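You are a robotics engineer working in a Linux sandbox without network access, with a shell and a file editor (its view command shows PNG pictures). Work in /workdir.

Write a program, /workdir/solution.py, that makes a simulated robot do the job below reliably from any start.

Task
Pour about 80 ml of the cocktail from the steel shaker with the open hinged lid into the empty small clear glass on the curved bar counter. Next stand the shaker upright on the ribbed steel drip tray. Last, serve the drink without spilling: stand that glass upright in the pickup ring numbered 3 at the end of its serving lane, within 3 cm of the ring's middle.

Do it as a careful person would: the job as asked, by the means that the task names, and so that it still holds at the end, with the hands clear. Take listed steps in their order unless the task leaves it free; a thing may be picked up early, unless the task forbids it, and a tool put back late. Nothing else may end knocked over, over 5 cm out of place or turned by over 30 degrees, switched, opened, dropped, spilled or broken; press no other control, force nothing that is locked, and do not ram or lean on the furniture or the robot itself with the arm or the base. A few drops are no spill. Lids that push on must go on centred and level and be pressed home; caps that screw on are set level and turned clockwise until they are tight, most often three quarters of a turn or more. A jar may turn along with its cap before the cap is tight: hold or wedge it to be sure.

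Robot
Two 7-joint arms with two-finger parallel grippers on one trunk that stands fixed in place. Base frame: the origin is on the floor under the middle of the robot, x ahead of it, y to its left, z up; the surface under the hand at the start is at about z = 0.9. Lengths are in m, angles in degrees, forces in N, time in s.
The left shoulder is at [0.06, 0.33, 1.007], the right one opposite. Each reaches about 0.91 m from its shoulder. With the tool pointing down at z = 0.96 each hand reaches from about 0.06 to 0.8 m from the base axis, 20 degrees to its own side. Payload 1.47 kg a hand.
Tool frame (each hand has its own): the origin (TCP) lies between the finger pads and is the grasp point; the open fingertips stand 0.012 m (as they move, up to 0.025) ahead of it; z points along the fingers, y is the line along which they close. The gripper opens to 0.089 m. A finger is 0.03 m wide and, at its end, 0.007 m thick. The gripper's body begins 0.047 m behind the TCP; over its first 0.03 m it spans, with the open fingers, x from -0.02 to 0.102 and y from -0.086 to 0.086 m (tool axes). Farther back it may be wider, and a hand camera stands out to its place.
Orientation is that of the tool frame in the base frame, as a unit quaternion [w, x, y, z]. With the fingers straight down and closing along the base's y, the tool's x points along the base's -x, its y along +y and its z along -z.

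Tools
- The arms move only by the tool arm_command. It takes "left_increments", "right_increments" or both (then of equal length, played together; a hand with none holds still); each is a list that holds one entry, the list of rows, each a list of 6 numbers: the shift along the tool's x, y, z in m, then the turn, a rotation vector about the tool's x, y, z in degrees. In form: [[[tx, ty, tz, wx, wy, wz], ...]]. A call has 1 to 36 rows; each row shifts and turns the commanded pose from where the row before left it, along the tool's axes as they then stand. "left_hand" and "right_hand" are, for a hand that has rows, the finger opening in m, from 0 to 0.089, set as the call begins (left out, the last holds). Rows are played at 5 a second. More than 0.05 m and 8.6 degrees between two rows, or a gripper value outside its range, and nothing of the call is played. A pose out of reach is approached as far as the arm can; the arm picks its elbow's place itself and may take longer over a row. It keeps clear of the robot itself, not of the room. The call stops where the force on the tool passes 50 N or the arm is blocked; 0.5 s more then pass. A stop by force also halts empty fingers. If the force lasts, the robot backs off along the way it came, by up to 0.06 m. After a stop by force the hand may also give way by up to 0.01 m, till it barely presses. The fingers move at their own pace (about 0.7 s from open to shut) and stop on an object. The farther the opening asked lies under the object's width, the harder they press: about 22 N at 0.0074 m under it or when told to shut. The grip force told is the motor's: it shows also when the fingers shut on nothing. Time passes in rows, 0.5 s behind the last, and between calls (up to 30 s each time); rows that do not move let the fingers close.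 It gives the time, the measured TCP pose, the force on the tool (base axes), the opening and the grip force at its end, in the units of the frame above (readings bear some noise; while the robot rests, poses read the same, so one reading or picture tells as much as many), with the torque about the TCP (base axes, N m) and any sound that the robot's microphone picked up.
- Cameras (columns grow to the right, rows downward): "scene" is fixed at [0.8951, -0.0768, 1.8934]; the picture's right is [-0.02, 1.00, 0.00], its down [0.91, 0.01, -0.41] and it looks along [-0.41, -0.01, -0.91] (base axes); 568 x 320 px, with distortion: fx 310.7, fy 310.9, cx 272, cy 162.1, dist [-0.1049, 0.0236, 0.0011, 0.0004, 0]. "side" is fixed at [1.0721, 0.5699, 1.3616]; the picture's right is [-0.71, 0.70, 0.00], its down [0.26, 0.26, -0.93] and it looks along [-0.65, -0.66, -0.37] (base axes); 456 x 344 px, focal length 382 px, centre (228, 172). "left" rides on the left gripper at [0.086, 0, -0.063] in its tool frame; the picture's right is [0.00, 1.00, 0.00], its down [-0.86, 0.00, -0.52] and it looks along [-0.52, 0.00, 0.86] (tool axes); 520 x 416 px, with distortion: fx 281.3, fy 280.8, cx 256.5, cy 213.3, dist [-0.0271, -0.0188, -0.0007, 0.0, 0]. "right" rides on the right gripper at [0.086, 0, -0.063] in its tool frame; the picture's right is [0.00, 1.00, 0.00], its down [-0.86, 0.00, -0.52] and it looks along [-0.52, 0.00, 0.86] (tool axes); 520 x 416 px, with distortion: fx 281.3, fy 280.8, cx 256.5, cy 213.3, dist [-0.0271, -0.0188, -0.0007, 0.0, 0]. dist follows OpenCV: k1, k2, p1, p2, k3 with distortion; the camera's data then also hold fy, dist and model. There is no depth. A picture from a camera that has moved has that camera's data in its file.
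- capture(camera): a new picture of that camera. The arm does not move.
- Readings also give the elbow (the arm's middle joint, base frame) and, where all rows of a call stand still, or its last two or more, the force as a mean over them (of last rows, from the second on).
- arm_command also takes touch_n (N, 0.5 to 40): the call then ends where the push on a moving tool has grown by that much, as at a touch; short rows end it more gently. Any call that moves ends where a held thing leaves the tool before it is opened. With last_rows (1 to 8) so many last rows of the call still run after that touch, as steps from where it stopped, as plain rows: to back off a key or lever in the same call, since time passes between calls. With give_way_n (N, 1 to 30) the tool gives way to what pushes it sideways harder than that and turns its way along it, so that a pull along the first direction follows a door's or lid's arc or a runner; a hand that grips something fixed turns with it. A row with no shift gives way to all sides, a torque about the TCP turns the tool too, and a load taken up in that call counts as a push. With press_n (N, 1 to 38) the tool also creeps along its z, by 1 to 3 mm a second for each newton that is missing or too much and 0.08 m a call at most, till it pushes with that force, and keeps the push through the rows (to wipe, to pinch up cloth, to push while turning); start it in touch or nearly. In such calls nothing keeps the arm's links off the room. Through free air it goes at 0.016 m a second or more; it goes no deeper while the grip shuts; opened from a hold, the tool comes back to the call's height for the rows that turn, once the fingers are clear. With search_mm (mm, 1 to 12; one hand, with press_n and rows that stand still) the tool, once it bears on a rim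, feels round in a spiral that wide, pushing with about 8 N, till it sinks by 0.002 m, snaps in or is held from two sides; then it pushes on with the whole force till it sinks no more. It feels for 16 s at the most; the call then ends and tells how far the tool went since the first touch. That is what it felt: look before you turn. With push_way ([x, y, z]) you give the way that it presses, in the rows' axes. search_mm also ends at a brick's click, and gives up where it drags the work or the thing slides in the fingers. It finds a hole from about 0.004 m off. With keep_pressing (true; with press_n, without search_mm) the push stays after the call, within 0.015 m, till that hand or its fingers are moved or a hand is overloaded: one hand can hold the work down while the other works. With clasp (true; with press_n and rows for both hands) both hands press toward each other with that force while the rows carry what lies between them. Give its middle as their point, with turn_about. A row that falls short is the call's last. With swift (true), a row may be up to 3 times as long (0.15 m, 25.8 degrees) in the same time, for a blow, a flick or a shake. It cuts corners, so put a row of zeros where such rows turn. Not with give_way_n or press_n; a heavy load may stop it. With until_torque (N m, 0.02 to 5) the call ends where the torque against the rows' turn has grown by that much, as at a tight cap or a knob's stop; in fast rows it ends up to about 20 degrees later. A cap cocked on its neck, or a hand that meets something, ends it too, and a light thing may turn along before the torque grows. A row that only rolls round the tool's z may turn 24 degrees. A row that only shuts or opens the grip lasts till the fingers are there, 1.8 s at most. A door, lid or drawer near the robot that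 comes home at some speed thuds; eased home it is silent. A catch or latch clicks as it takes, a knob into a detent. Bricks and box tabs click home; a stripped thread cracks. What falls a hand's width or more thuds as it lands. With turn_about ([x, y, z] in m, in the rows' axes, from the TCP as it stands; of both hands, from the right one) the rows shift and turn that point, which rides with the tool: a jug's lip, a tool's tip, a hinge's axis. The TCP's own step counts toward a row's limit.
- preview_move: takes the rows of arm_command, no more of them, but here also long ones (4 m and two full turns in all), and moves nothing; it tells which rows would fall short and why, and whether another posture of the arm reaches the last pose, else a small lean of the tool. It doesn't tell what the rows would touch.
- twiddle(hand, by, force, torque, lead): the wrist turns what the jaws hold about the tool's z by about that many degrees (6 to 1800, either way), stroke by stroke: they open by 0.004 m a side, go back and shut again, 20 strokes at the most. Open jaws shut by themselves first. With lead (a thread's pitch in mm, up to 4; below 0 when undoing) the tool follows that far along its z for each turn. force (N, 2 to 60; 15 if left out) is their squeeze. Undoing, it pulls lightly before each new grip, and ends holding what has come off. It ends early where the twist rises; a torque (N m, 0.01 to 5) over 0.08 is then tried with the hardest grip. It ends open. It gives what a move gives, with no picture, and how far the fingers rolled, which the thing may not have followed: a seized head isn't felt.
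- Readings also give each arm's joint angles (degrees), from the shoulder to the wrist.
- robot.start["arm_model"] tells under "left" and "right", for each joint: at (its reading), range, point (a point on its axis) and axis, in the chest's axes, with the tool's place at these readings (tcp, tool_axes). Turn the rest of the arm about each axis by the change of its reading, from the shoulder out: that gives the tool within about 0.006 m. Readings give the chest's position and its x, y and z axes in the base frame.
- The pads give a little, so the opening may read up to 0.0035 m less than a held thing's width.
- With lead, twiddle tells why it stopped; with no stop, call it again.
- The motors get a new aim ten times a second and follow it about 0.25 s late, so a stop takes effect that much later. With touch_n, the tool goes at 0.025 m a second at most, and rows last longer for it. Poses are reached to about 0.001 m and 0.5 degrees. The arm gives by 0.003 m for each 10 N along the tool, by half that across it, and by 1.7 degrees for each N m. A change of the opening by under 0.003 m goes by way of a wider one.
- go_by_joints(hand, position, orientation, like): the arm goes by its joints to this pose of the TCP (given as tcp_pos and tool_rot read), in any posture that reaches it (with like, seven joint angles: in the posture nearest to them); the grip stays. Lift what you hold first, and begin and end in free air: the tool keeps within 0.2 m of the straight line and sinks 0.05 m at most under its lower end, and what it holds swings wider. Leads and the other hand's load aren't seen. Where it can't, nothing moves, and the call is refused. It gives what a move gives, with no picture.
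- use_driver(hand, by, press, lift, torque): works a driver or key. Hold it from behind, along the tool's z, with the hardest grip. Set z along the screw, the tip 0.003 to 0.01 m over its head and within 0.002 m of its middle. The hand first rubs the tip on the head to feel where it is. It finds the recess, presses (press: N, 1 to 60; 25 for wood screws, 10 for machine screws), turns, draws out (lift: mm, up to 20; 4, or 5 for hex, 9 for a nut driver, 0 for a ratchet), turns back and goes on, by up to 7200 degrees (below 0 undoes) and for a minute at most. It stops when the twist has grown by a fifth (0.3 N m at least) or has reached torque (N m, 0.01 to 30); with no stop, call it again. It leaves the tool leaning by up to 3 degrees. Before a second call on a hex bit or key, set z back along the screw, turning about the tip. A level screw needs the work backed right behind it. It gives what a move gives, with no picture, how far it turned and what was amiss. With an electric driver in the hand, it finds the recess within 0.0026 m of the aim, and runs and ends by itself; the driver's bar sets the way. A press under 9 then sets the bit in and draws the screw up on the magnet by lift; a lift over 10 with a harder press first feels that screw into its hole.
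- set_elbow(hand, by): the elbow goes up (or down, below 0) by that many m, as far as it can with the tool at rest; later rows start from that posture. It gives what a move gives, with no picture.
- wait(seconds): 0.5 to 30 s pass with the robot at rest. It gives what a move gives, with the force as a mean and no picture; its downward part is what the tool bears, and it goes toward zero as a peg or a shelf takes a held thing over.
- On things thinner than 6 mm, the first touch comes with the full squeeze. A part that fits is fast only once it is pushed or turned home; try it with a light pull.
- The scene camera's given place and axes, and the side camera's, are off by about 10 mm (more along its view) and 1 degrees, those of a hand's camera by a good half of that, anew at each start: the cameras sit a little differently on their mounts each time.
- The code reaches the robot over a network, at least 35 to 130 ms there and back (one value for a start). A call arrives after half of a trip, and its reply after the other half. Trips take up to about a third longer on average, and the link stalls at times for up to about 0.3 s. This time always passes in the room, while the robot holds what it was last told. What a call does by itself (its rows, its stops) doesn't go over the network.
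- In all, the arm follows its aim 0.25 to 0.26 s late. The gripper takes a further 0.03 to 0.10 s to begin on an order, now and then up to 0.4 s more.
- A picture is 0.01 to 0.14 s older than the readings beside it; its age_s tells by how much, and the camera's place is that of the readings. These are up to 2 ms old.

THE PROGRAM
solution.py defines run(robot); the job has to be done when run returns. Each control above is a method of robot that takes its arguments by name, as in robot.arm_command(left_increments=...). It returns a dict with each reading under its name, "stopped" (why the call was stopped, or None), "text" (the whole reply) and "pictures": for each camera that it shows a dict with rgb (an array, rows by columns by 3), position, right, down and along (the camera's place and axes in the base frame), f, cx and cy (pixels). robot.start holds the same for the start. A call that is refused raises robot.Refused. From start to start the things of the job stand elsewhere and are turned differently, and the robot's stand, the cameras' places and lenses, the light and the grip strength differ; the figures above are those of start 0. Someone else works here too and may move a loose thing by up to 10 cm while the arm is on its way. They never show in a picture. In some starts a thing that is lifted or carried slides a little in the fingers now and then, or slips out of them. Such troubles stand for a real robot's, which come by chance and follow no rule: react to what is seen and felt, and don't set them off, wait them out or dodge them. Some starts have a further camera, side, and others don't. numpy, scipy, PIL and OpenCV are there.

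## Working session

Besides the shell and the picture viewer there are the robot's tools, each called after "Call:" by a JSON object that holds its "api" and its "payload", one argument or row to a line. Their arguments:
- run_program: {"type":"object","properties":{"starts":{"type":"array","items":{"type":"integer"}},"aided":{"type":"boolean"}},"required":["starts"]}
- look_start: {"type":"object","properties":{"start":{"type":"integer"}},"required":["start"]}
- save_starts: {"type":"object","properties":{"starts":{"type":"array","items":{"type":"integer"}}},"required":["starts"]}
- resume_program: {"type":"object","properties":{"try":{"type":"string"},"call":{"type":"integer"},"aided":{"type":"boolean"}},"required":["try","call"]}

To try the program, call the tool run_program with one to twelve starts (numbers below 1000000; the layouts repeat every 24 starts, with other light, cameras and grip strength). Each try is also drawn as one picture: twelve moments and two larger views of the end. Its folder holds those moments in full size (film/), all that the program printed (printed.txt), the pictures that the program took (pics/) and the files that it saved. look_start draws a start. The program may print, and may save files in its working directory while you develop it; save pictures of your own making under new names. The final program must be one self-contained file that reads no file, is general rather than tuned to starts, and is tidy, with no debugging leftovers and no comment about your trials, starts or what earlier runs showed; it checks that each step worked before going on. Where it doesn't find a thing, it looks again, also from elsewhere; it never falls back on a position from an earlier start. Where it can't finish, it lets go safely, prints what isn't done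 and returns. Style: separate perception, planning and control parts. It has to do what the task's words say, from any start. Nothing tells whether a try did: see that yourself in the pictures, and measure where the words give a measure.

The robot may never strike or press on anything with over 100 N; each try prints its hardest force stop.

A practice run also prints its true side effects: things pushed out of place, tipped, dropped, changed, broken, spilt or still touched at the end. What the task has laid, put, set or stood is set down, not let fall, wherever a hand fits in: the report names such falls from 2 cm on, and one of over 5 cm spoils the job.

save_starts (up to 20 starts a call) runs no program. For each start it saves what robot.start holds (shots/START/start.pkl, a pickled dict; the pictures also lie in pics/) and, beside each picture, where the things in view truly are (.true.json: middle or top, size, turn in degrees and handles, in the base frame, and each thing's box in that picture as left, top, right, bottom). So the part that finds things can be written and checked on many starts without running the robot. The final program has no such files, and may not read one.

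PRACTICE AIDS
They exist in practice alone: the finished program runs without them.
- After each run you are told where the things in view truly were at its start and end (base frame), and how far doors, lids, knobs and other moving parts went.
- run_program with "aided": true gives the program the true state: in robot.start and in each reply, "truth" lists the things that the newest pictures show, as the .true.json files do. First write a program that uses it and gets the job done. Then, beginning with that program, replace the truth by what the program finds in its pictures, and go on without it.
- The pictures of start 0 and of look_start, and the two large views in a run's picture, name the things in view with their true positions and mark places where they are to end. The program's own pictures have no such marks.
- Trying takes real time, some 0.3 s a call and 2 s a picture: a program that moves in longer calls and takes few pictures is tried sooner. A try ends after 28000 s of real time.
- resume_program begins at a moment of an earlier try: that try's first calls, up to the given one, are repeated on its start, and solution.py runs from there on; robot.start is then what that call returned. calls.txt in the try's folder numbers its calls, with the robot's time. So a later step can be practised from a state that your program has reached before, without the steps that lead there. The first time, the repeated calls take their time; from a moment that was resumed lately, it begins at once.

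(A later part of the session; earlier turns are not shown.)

```bash
cd /workdir && wc -l src/* *.py && cat build.py && cat src/a_head.py
```

```text
   130 src/a_head.py
   152 src/b_kin.py
   471 src/d_plan.py
   195 src/e_ctl.py
   332 src/f_job.py
     3 build.py
     7 cam.py
    60 ctl.py
    18 dev_aided.py
    45 dev_rec.py
    32 dev_x1.py
    23 e1.py
    13 e2.py
    26 e3.py
    39 e4.py
    12 inh.py
    17 k0.py
    11 k1.py
    12 k2.py
    18 k3.py
    11 k4.py
    17 k5.py
    13 k6.py
     9 k7.py
    69 kin.py
    11 lg.py
     8 lib.py
    19 lv.py
    63 mock.py
    27 mock0.py
    12 mont.py
     7 p1.py
    18 p2.py
     5 p3.py
     6 sh.py
     6 sh2.py
  1343 solution.py
    16 tr.py
    12 wn.py
  3288 total
import glob,sys
parts=sorted(glob.glob('/workdir/src/*.py'))+['/workdir/dev_%s.py'%a for a in sys.argv[1:]]
open('/workdir/solution.py','w').write(''.join(open(p).read() for p in parts).rstrip()+'\n')
"""Pour a drink from the shaker, put the shaker on the drip tray, serve the glass in ring 3.

The parts: the things' shapes, arm kinematics, perception, planning, control and the job.
Lengths are in m and angles in degrees, except joint angles (radians). A pose is a 4 x 4
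matrix in the base frame; a thing's own frame stands at the middle of its foot.
"""
from contextlib import suppress
from dataclasses import dataclass, field, replace
from itertools import islice, product
from types import SimpleNamespace

import cv2
import numpy as np
from scipy import ndimage, optimize
from scipy.spatial.transform import Rotation

# ======================================================================================
# The job and the shapes of its things
# ======================================================================================

DRINK_ML = 80.0
RING_NUMBER = 3
COUNTER_Z = 0.9
TRAY_HEIGHT = 0.011
TRAY_SIZE = (0.19, 0.16)        # along and across its ribs
RING_RADIUS = 0.045
HINGE = (0.048, 0.168)          # the lid's hinge: out from the shaker's axis, up from its foot
LID_RADIUS = 0.043
LID_LEAN = 25.0                 # the open lid leans outward by this much
NEWTON_PER_ML = 0.00981
EMPTY_SHAKER_ML = 223.0         # the empty shaker weighs as much as this much drink
CAPACITY_TILTS = (45.0, 60.0, 70.0, 74.5, 78.0, 81.3, 84.0, 88.0)
CAPACITY_ML = (420.0, 300.0, 192.0, 138.0, 96.0, 58.0, 33.0, 8.0)   # what the tilted shaker holds
UP = np.array([0.0, 0.0, 1.0])


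@dataclass(frozen=True)
class Vessel:
    """A tapered cup, and how it is held: from the side, with the hand's camera on top."""
    name: str
    height: float
    foot_radius: float
    rim_radius: float
    grip_height: float
    grip_pitch: float
    grip_short: float           # the TCP stops this far short of the axis
    grip_width: float


SHAKER = Vessel("shaker", 0.165, 0.032, 0.042, 0.100, 15.0, 0.006, 0.079)
GLASS = Vessel("glass", 0.085, 0.029, 0.038, 0.060, 30.0, 0.004, 0.074)
TRAY = SimpleNamespace(name="tray")


class Setback(Exception):
    """A step did not work out, and may be tried anew."""


class NoWay(Setback):
    """The arm can't go on as planned."""


class Lost(Setback):
    """A thing is not where it was expected."""

    def __init__(self, name):
        super().__init__(f"the {name} is not in sight")
        self.name = name


class Trouble(Exception):
    """The job can't be finished."""


def heading(azimuth):
    a = np.radians(azimuth)
    return np.array([np.cos(a), np.sin(a), 0.0])


def azimuth_of(vector):
    return float(np.degrees(np.arctan2(vector[1], vector[0])))


def wrapped(angle):
    return (angle + 180.0) % 360.0 - 180.0


def distance(a, b):
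    """Distance along the counter."""
    return float(np.hypot(a[0] - b[0], a[1] - b[1]))


def make_pose(position, rotation=np.eye(3)):
    pose = np.eye(4)
    pose[:3, :3], pose[:3, 3] = rotation, position
    return pose


def shifted(pose, offset):
    return make_pose(pose[:3, 3] + offset, pose[:3, :3])


def standing(place, turn=0.0, z=COUNTER_Z):
    """The pose of an upright thing. A shaker's x axis points to its hinge."""
    return make_pose([place[0], place[1], z], about_z(np.radians(turn)))


def transform(pose, points):
    return np.asarray(points) @ pose[..., :3, :3].swapaxes(-1, -2) + pose[..., None, :3, 3]


def about_z(a):
    c, s, o = np.cos(a), np.sin(a), np.zeros_like(a)
    return np.stack([c, -s, o, s, c, o, o, o, o + 1], -1).reshape(np.shape(a) + (3, 3))


def about_y(a):
    c, s, o = np.cos(a), np.sin(a), np.zeros_like(a)
    return np.stack([c, o, s, o, o + 1, o, -s, o, c], -1).reshape(np.shape(a) + (3, 3))


def lid_frame():
    """The open lid in the shaker's frame: origin at its middle, x away from the hinge, z across."""
    rotation = about_y(np.radians(LID_LEAN - 90.0))
    return make_pose(np.array([HINGE[0], 0.0, HINGE[1]]) + 0.049 * rotation[:, 0], rotation)


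LID = lid_frame()
```

```bash
cd /workdir && cat src/f_job.py
```

```text
# ======================================================================================
# The job
# ======================================================================================

MOVED = 0.02                    # a thing this far from where it was seen has been moved
FEEL_N = 3.0                    # a touch of this force stops a hand that nears a thing
MOST_ATTEMPTS = 8
# Views over the counter: the target's x and y, yaw and downward angle; mirrored for the right hand.
SURVEY = [(0.77, 0.30, 3.0, 60.0), (0.77, 0.02, -25.0, 60.0), (0.56, 0.02, -38.0, 68.0)]
SURVEY_AGAIN = [(0.9, 0.45, 15.0, 58.0), (0.9, 0.14, -10.0, 60.0), (0.66, 0.16, -20.0, 75.0), (0.56, 0.36, 10.0, 80.0)]


class Job:
    def __init__(self, robot):
        self.link = Link(robot)
        self.hands = {name: Hand(self.link, arm) for name, arm in ARMS.items()}
        self.sight = Sight()
        self.room = Room(unseen_z=TALLEST_Z)
        self.planner = None
        self.poured = 0.0

    # ---- the steps in their order ----

    def do(self):
        self.survey([self.view_of(*item) for item in self.link.readings["pictures"].items()])
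        self.achieve(Planner.pouring, self.drink_is_poured)
        self.achieve(Planner.stowing, self.shaker_is_on_tray)
        self.achieve(Planner.serving, self.glass_is_in_ring)

    def achieve(self, plan, done):
        for _ in range(MOST_ATTEMPTS):
            if done():
                return
            steps = plan(self.planner, self.room)
            if not steps:
                raise Trouble("neither arm has a way to do the next step")
            try:
                self.perform(steps[0])
            except Setback as setback:
                print(f"Setback: {setback}.")
                self.recover(steps[0], setback)
        if not done():
            raise Trouble("a step failed time after time")

    def drink_is_poured(self):
        return self.poured > DRINK_ML - 12.0

    def shaker_is_on_tray(self):
        return self.room.shaker is not None and tray_overlap(self.room, self.room.shaker[:3, 3]) > SHAKER.foot_radius + 0.005

    def glass_is_in_ring(self):
        return self.room.glass is not None and distance(self.room.glass[:3, 3], self.planner.ring) < 0.018

    def undone(self):
        checks = {"pouring the drink": self.drink_is_poured, "standing the shaker on the tray": self.shaker_is_on_tray,
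                  f"serving the glass in ring {RING_NUMBER}": self.glass_is_in_ring}
        return [step for step, done in checks.items() if not done()]

    # ---- moving an empty hand ----

    def partner(self, hand):
        return self.hands[other(hand.arm).name]

    def room_of(self, hand):
        room = replace(self.room, other_arm=self.partner(hand).balls)
        for holder in self.hands.values():
            room = room.without(holder.load) if holder.load else room
        return room

    def try_transit(self, hand, goal):
        def arrived():
            return span(hand.pose, hand.arm.pose(goal), 0.015, 4.0) < 1

        if arrived() and np.abs(hand.posture - goal).max() < 0.3:
            return True
        for _ in range(6):
            way = plan_transit(hand.arm, hand.posture, goal, self.room_of(hand))
            if way is None:
                break
            hand.go_through(way)
            if arrived():
                return True
        return False

    def transit(self, hand, goal):
        by_way_of = easy_posture(hand.arm, make_pose([0.48, 0.33 * hand.arm.side, 1.36], tool_axes(0.0, 35.0)))
        if not (self.try_transit(hand, goal) or self.try_transit(hand, by_way_of) and self.try_transit(hand, goal)):
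            raise NoWay(f"the {hand.name} arm has no free way")

    def park(self, hand):
        self.transit(hand, parked(hand.arm))

    # ---- looking ----

    def view(self, camera):
        return self.view_of(camera, self.link.call("capture", camera=camera)["pictures"][camera])

    def view_of(self, camera, picture):
        screens = [hand.balls for hand in self.hands.values() if hand.name != camera]
        return self.sight.view(camera, picture, np.vstack(screens))

    def look_over(self, places):
        """Pictures of the counter from both hands."""
        views = []
        for hand in self.hands.values():
            self.park(self.partner(hand))
            for x, y, yaw, down in places:
                target, reach = np.array([x, y * hand.arm.side, COUNTER_Z]), 0.46 / np.sin(np.radians(down))
                goal = easy_posture(hand.arm, view_pose(target, yaw * hand.arm.side, down, reach))
                if goal is not None and self.try_transit(hand, goal):
                    views.append(self.view(hand.name))
        return views

    def survey(self, views):
        self.room = Room(unseen_z=TALLEST_Z)
        for places in (SURVEY, SURVEY_AGAIN):
            views += self.look_over(places)
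            found = self.sight.survey(views)
            missing = [name for name, thing in found.items() if thing is None]
            if not missing:
                self.room = Room(found["shaker"], found["glass"], found["tray"])
                self.planner = Planner(found["rings"], found["ring"])
                return
        raise Trouble("not found: " + ", ".join(missing))

    def sight_of(self, thing, hand):
        """Look for a thing near where it stood, note where it is, and tell by how much that differs."""
        pose = self.sight.find(thing, [self.view(hand.name)], self.room_of(hand))
        if pose is None:
            raise Lost(thing.name)
        shift = distance(pose[:3, 3], getattr(self.room, thing.name)[:3, 3])
        self.room = self.room.having(thing, pose)
        return shift

    def watch(self, hand, thing, route, legs):
        """Look at a thing with the free hand, from out of the way of the other arm's coming legs."""
        worker = self.partner(hand)
        ways = [postures_along(worker.arm, worker.posture[None], np.array([sum((route.legs[n] for n in names), [])]))[0][0]
                for names in (legs[:1], legs)]
        screens = ball_list(worker.arm, np.array([worker.posture, ways[0][-1]]), worker.load, worker.grip)
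        swept = ball_list(worker.arm, np.vstack([worker.posture, ways[1][::2], ways[1][-1]]), worker.load, worker.grip)
        room = replace(self.room_of(hand), other_arm=swept)
        points = outline_points(thing, getattr(room, thing.name))
        for goal in islice(plan_looks(hand.arm, hand.posture, points, room, screens), 4):
            if self.try_transit(hand, goal) and room_margin(hand.arm, hand.posture, room) > LEAST_MARGIN:
                with suppress(Lost):
                    return self.sight_of(thing, hand)
        raise Lost(thing.name)

    def has_moved(self, thing, hand):
        """A further look, which the working arm may block."""
        with suppress(Lost):
            return self.sight_of(thing, hand) > MOVED
        return False

    # ---- one step: pick up, pour if so told, put down ----

    def perform(self, step):
        hand, vessel = self.hands[step.route.arm.name], step.vessel
        self.park(self.partner(hand))
        self.transit(hand, step.route.first)
        self.approach(hand, step)
        self.pick_up(hand, vessel)
        if step.pours:
            self.pour(hand, step)
        self.carry(hand, step)
        self.put_down(hand)
        self.sight_of(vessel, hand)

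    def plan_on(self, routes, step, room, pours):
        goals = tray_goals(self.room.tray) if step.to_tray else step.goals
        routes = continue_step(routes, step.vessel, goals, replace(room, other_arm=None), pours)
        if not routes:
            raise NoWay(f"the arm has no way on with the {step.vessel.name}")
        return routes[0]

    def plan_holding(self, hand, step, pours):
        return self.plan_on([Route(hand.arm, hand.posture, hand.posture, hand.grip)], step, self.room_of(hand), pours)

    def confirm(self, vessel, hand, leeway=MOVED):
        if self.sight_of(vessel, hand) > leeway:
            raise Setback(f"the {vessel.name} has been moved")

    def approach(self, hand, step):
        """Come down before the vessel and bring the open fingers round it, looking and feeling on the way."""
        vessel = step.vessel
        self.confirm(vessel, hand)
        room = self.room_of(hand)
        route = self.plan_on(plan_pick_from(hand.arm, hand.posture, vessel, room), step, room, step.pours)
        above, before, grasp = route.legs["in"]
        hand.move([above], STEADY)
        stages = int(np.ceil((above[2, 3] - before[2, 3]) / 0.058))
        for stage in range(1, stages + 1):
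            self.confirm(vessel, hand)
            hand.move([blend(above, before, np.array(stage / stages))], STEADY, touch_n=FEEL_N)
        ahead = heading(yaw_of(grasp))
        for back, leeway in ((0.045, MOVED), (0.0, 0.01)):
            self.confirm(vessel, hand, leeway)
            tool = grasp_pose(vessel, getattr(self.room, vessel.name), yaw_of(grasp))
            in_line = shifted(tool, ahead * ((hand.pose[:3, 3] - tool[:3, 3]) @ ahead))
            hand.move([in_line, shifted(tool, -back * ahead)], GENTLE, touch_n=FEEL_N)

    def pick_up(self, hand, vessel):
        pose = getattr(self.room, vessel.name)
        hand.grasp(vessel, np.linalg.inv(hand.pose) @ pose)
        hand.move([shifted(hand.pose, UP * (LIFTED_Z - pose[2, 3]))], GENTLE)
        self.check_grip(hand)

    def note_grip(self, hand):
        """See how the vessel sits in the fingers; tells whether it still sits well."""
        grip = self.sight.held(hand.load, self.view(hand.name), hand.pose, hand.grip)
        hand.grip = hand.grip if grip is None else grip
        proper = np.linalg.inv(grasp_pose(hand.load, np.eye(4), 0.0))
        lean = np.degrees(np.arccos(min(hand.grip[:3, 2] @ proper[:3, 2], 1.0)))
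        return lean < 9.0 and abs((hand.grip[:3, 3] - proper[:3, 3]) @ proper[:3, 2]) < 0.011

    def check_grip(self, hand):
        if not self.note_grip(hand):
            raise Setback(f"the {hand.load.name} has slid in the fingers")

    def pour(self, hand, step):
        watcher = self.partner(hand)
        for _ in range(4):
            if distance(self.room.glass[:3, 3], self.planner.ring) < 0.05:
                raise Setback("the empty glass stands in its ring")
            route = self.plan_holding(hand, step, pours=True)
            if self.watch(watcher, GLASS, route, ("bring", "tip")) > MOVED:
                continue
            hand.move(route.legs["bring"], STEADY)
            gauge = PourGauge(hand.weigh(BASE_SECONDS), BASE_SECONDS)
            self.check_grip(hand)
            if not self.has_moved(GLASS, watcher) and self.tip(hand, replace(route.pour, glass=self.room.glass), gauge):
                return
        raise Setback("the glass does not stay in its place")

    def tip(self, hand, pour, gauge):
        """Pour, unless the glass is moved in the last moment; the shaker comes back upright in any case."""
        pourer, before = Pourer(hand, pour), self.poured
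        try:
            pourer.tip_to(40.0)
            if self.has_moved(GLASS, self.partner(hand)):
                return False
            for amount in pourer.portions(gauge, DRINK_ML - before):
                self.poured = before + amount
        finally:
            pourer.tip_to(0.0)
        if not self.drink_is_poured():
            raise Trouble("the shaker gives no more")
        self.view(self.partner(hand).name)
        self.check_grip(hand)
        return True

    def carry(self, hand, step):
        watcher = self.partner(hand)
        for _ in range(4):
            route = self.plan_holding(hand, step, pours=False)
            if step.to_tray and self.watch(watcher, TRAY, route, ("carry", "lower", "leave")) > MOVED:
                continue
            hand.move(route.legs["carry"], STEADY)
            self.check_grip(hand)
            if not (step.to_tray and self.has_moved(TRAY, watcher)):
                return
        raise Setback("the tray does not stay in its place")

    def put_down(self, hand):
        """Lower the load until it stands, let go, and draw back."""
        vessel = hand.load
        if not any(hand.lower_to_touch((hand.pose @ hand.grip)[2, 3] - self.rest_of(hand)[2, 3]) for _ in range(3)):
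            raise Setback(f"the {vessel.name} met no surface")
        self.let_go(hand)
        self.draw_back(hand, vessel)

    def rest_of(self, hand):
        """Where the load would stand, right below where it is."""
        pose = hand.pose @ hand.grip
        on_tray = tray_overlap(self.room, pose[:3, 3]) > 0
        return standing(pose[:3, 3], azimuth_of(pose[:3, 0]), COUNTER_Z + TRAY_HEIGHT * on_tray)

    def let_go(self, hand):
        self.room = self.room.having(hand.load, self.rest_of(hand))
        hand.let_go()

    def draw_back(self, hand, vessel):
        """Take the open hand away from the vessel, and up."""
        tool = hand.pose
        ahead = heading(yaw_of(tool))
        gap = (getattr(self.room, vessel.name)[:3, 3] - tool[:3, 3]) @ ahead
        if gap < STANDOFF - 0.005 and tool[2, 3] < COUNTER_Z + vessel.grip_height + 0.045:
            hand.move([shifted(tool, -ahead * min(STANDOFF - gap, STANDOFF))], GENTLE)
        hand.move([shifted(hand.pose, UP * (HOVER_Z - hand.pose[2, 3]))], STEADY)

    # ---- after a setback ----

    def recover(self, step, setback):
        """Get back to empty hands in free air and a known room."""
        hand, vessel = self.hands[step.route.arm.name], step.vessel
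        self.free_hand(hand, vessel)
        if isinstance(setback, NoWay):
            self.planner.shun(step)
        if not isinstance(setback, Lost) or setback.name == vessel.name:
            with suppress(Lost):
                self.sight_of(vessel, hand)
                return
        self.survey([self.view("scene")])

    def free_hand(self, hand, vessel):
        if hand.holds:
            place = self.rest_of(hand)[:3, 3]
            on_tray = vessel is SHAKER and self.drink_is_poured() and tray_overlap(self.room, place) > 0.04
            if not (on_tray or is_free(place, self.room, [], vessel, 0.1)):
                self.park(self.partner(hand))
                spots = free_spots(self.room, self.planner.rings, vessel, place)[:6]
                for route in plan_place([Route(hand.arm, hand.posture, hand.posture, hand.grip)], vessel, spots,
                                        self.room_of(hand), count=1):
                    hand.move(route.legs["carry"], STEADY)
            self.put_down(hand)
        elif hand.load is not None or hand.pose[2, 3] < HOVER_Z - 0.02:
            if hand.load is not None:
                self.let_go(hand)
            self.draw_back(hand, vessel)


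def run(robot):
    job = Job(robot)
    try:
        job.do()
    except (Trouble, Setback) as trouble:
        print(f"Stopped: {trouble}.")
    for hand in job.hands.values():
        job.park(hand)
    undone = job.undone()
    print("Not done: " + "; ".join(undone) + "." if undone else f"Done: {job.poured:.0f} ml served.")
```

```bash
cd /workdir && cat src/e_ctl.py && cat dev_aided.py dev_rec.py
```

```text
# ======================================================================================
# Control
# ======================================================================================

# Paces: the most shift and turn in a row.
BRISK = (0.045, 8.0)
STEADY = (0.025, 5.0)
GENTLE = (0.012, 2.5)
BASE_SECONDS = 45.0             # the full shaker is weighed this long
MOST_ROWS = 36
STILL_ROW = [0.0] * 6


def paced(poses, pace):
    """Cut a path into calls. Each is a stack of poses, one a row, that starts and ends softly."""
    length = np.r_[0.0, np.cumsum(span(poses[:-1], poses[1:], *pace))]
    calls = max(1, int(np.ceil(length[-1] / (MOST_ROWS - 5))))
    part = length[-1] / calls
    rows = np.arange(1, int(np.ceil(part)) + 5)
    progress = np.cumsum(np.minimum(4, np.minimum(rows, rows[::-1])))
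    for call in range(calls):
        at = part * (call + progress / progress[-1])
        k = np.clip(np.searchsorted(length, at) - 1, 0, len(poses) - 2)
        yield blend(poses[k], poses[k + 1], (at - length[k]) / np.maximum(length[k + 1] - length[k], 1e-9))


def increments(start, poses):
    before = np.concatenate([start[None], poses[:-1]])
    shifts = np.einsum("nji,nj->ni", before[:, :3, :3], poses[:, :3, 3] - before[:, :3, 3])
    return np.hstack([shifts, np.degrees(turn_between(before, poses))]).tolist()


class Link:
    """Calls to the robot, and its latest readings."""

    def __init__(self, robot):
        self.robot, self.readings = robot, robot.start

    def call(self, name, **arguments):
        try:
            reply = getattr(self.robot, name)(**arguments)
        except self.robot.Refused as refusal:
            raise Setback(f"{name} was refused: {refusal}") from refusal
        if "left_tcp_pos" in reply:
            self.readings = reply
        return reply


class Hand:
    """Moves one arm, and knows what it holds."""

    def __init__(self, link, arm):
        self.link, self.arm, self.name = link, arm, arm.name
        self.load = self.grip = None

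    def reading(self, key):
        return self.link.readings[f"{self.name}_{key}"]

    @property
    def posture(self):
        return np.radians(self.reading("joint angles"))

    @property
    def pose(self):
        rotation = Rotation.from_quat(np.roll(self.reading("tool_rot"), -1))
        return make_pose(self.reading("tcp_pos"), rotation.as_matrix())

    @property
    def balls(self):
        return ball_list(self.arm, self.posture, self.load, self.grip)

    @property
    def holds(self):
        return self.load is not None and abs(self.reading("grip_width") - self.load.grip_width) < 0.012

    def play(self, rows, **options):
        return self.link.call("arm_command", **{f"{self.name}_increments": [rows]}, **options)["stopped"]

    def move(self, keys, pace, start=None, **options):
        """Go through key poses. With start, go by their steps from that pose, not from the measured one."""
        aim = self.pose if start is None else start
        for poses in paced(np.array([aim, *keys]), pace):
            self.check(self.play(increments(aim, poses), **options), poses[-1])
            aim = poses[-1]

    def check(self, stopped, aim):
        if self.load is not None and not self.holds:
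            raise Setback(f"the {self.load.name} slipped from the {self.name} hand")
        if stopped or span(self.pose, aim, 0.012, 4.0) > 1:
            raise Setback(f"the {self.name} hand did not arrive: {stopped or 'it fell short'}")

    def set_fingers(self, width):
        self.play([STILL_ROW] * 5, **{f"{self.name}_hand": width})

    def grasp(self, vessel, grip):
        self.set_fingers(0.0)
        self.load, self.grip = vessel, grip
        if not self.holds:
            raise Setback(f"the {self.name} hand did not get the {vessel.name}")

    def let_go(self):
        self.load = self.grip = None
        self.set_fingers(OPEN_WIDTH)

    def lower_to_touch(self, gap):
        """Lower the load over a gap and a little more, slowly at the end; tells whether it touched."""
        steps = np.r_[np.full(int(np.clip((gap - 0.005) / 0.004, 0, 20)), 0.004), np.full(14, 0.0015)]
        start = self.pose
        poses = np.array([shifted(start, -UP * depth) for depth in np.cumsum(steps)])
        return bool(self.play(increments(start, poses), touch_n=2.5))

    def weigh(self, seconds):
        """The mean weight of the load, in ml of drink."""
        calls = int(np.ceil(seconds / 30))
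        forces = [self.link.call("wait", seconds=seconds / calls)[f"{self.name}_mean force"] for _ in range(calls)]
        self.check(None, self.pose)
        return -np.mean(forces, 0)[2] / NEWTON_PER_ML

    def go_through(self, postures):
        """Go by the joints; ends early where the arm takes quite another posture."""
        for q in postures:
            pose = self.arm.pose(q)
            orientation = np.roll(Rotation.from_matrix(pose[:3, :3]).as_quat(), 1)
            reply = self.link.call("go_by_joints", hand=self.name, position=pose[:3, 3].tolist(),
                                   orientation=orientation.tolist(), like=np.degrees(q).tolist())
            self.check(reply["stopped"], pose)
            if np.abs(self.posture - q).max() > np.radians(28):
                return


class PourGauge:
    """A Kalman filter for what has left the shaker, from its tilts and its weights (all in ml)."""

    def __init__(self, weight, seconds):
        self.state = np.array([weight, 0.0])        # the weight before pouring, and what is poured
        self.spread = np.diag([self.noise(seconds), 0.0])
        self.capacity = weight - EMPTY_SHAKER_ML

    @staticmethod
    def noise(seconds):
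        return (0.5 / NEWTON_PER_ML) ** 2 / (10 * seconds)

    @property
    def poured(self):
        return self.state[1]

    def tilt_for(self, portion):
        """The tilt at which a further portion runs out. It is less sure until the drink has begun to run."""
        self.spread[1, 1] += (2.0 + 0.1 * portion if self.poured > 12.0 else 12.0) ** 2
        self.state[1] += portion
        self.capacity -= portion
        return float(np.interp(-self.capacity, -np.array(CAPACITY_ML), CAPACITY_TILTS))

    def note(self, weight, seconds):
        reads = np.array([1.0, -1.0])
        gain = self.spread @ reads / (reads @ self.spread @ reads + self.noise(seconds))
        self.state += gain * (weight - reads @ self.state)
        self.spread -= np.outer(gain, reads @ self.spread)


class Pourer:
    """Tips the held shaker over the glass, a portion at a time."""

    def __init__(self, hand, pour):
        self.hand, self.pour, self.tilt = hand, pour, 0.0

    def tool_at(self, tilt):
        return self.pour.shaker_pose(tilt) @ np.linalg.inv(self.hand.grip)

    def tip_to(self, tilt):
        start = self.tool_at(self.tilt) if self.tilt else None
        tilts, self.tilt = np.linspace(self.tilt, tilt, int(abs(tilt - self.tilt) / 3) + 2), tilt
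        self.hand.move([self.tool_at(t) for t in tilts], GENTLE, start)

    def nod_to(self, tilt):
        """Dip a little past the tilt and come back to it, so that even a small portion gets running."""
        start, poses = self.tool_at(self.tilt), np.array([self.tool_at(tilt + dip) for dip in (1.0, 2.5, 1.0, 0.0)])
        self.tilt = tilt
        self.hand.check(self.hand.play(increments(start, poses)), poses[-1])

    def portions(self, gauge, wanted):
        """Pour, and yield the amount so far after each portion."""
        while wanted - gauge.poured > 5.0 and self.tilt < MOST_TILT - 3.0:
            left = wanted - gauge.poured
            tilt = min(gauge.tilt_for(left if left < 26.0 else 0.52 * left), MOST_TILT - 2.5)
            if tilt - self.tilt > 2.0:
                self.tip_to(tilt - 1.0)
            self.nod_to(tilt)
            yield gauge.poured
            self.hand.weigh(6.0)
            seconds = 12.0 if left < 26.0 else 22.0
            gauge.note(self.hand.weigh(seconds), seconds)
            yield gauge.poured


class Sight:
    def view(s,camera,picture,screens): return picture
    def T(s,n):
        return TRUTH[n]
    def true(s,v):
        if v is SHAKER:
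            t=s.T('steel shaker');return standing(t['centre'],t['yaw']+90,t['foot_top_z'][0])
        t=s.T('small glass');return standing(t['centre'],0,t['foot_top_z'][0])
    def survey(s,views):
        r=np.array(s.T('third pickup spot')['top'])
        return dict(shaker=s.true(SHAKER),glass=s.true(GLASS),tray=s.tray(0,0),ring=r,rings=[r+np.array([0,.3*k,0]) for k in(-1,0,1,2)])
    def find(s,v,views,room): return s.tray(0,0) if v is TRAY else s.true(v)
    def tray(s,views,room):
        t=s.T('steel drip tray');return standing(t.get('top',t.get('centre')),t['yaw']+90,.911)
    def held(s,v,view,tool,grip):
        t=s.T('steel shaker' if v is SHAKER else 'small glass');P=tool@grip
        c=np.array(t['centre'],float);old=transform(P,[[0,0,v.height/2]])[0]
        return np.linalg.inv(tool)@shifted(P,c-old)
import pickle,time,traceback
np.set_printoptions(precision=3,suppress=True,linewidth=200)
TRUTH={}
class Rec:
    def __init__(s,robot):
        s._r=robot;s.start=robot.start;s.Refused=robot.Refused;s.log=[];s.last=robot.start;s.seen={};s.note('start',{},robot.start)
    def note(s,name,a,r):
        t=r.get('truth',[]);t=t['things'] if isinstance(t,dict) else t
        for x in t:
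            if x['name']=='steel drip tray' and 'centre' in x and any(y['name']==x['name'] and 'top' in y for y in t): continue
            TRUTH[x['name']]=x
        if 'left_tcp_pos' in r: s.last=r
        f=traceback.extract_stack(limit=8)
        tag='>'.join(x.name for x in f if x.name not in('note','call','f','play','<genexpr>','run','do','achieve','_run','perform','view'))
        s.log.append(dict(name=name,args=a,reply={k:v for k,v in r.items() if k not in('text','arm_model')},tag=tag,state={k:v for k,v in s.last.items() if k not in('pictures','text','truth','arm_model')},truth=dict(TRUTH),job=JOBSTATE()))
        if name=='go_by_joints':
            e=np.array(r[a['hand']+'_joint angles'])-a['like']
            if np.abs(e).max()>14: print('JOINTS off',len(s.log)-1,np.round(a['like']),e.round())
        if r.get('stopped') and 'lower_to' not in tag: print('STOP',len(s.log)-1,tag,r['stopped'])
    def __getattr__(s,name):
        def f(**a):
            r=getattr(s._r,name)(**a);s.note(name,a,r);return r
        return f
_JOB=[]
def JOBSTATE():
    if not _JOB: return None
    j=_JOB[0];return dict(shaker=j.room.shaker,glass=j.room.glass,tray=j.room.tray,ring=j.planner and j.planner.ring,loads={n:(h.load and h.load.name,h.grip) for n,h in j.hands.items()})
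_init=Job.__init__
def _i(s,r): _init(s,r);_JOB[:]=[s]
Job.__init__=_i
_perform=Job.perform
def _p(s,step):
    print('t=%.0f call %d step'%(s.link.readings['time_s'],len(s.link.robot.log)),step.vessel.name,step.route.arm.name,'pours' if step.pours else '',step.goals[0],'m %.3f'%step.route.margin);return _perform(s,step)
Job.perform=_p
_note=PourGauge.note
def _n(s,w,t):
    a=s.poured;_note(s,w,t);print('  gauge w0 %.0f: expected %.0f, weighed %.0f -> %.0f'%(s.state[0],a,s.state[0]-w,s.poured))
PourGauge.note=_n
_run=run
def run(robot):
    TRUTH.clear();_JOB.clear();r=Rec(robot);t=time.time();c=time.process_time()
    try: _run(r)
    except Exception: traceback.print_exc(file=__import__('sys').stdout)
    print('sim %.0f s, real %.0f s, cpu %.0f s, %d calls'%(r.last['time_s'],time.time()-t,time.process_time()-c,len(r.log)))
    pickle.dump(r.log,open('log.pkl','wb'))
```

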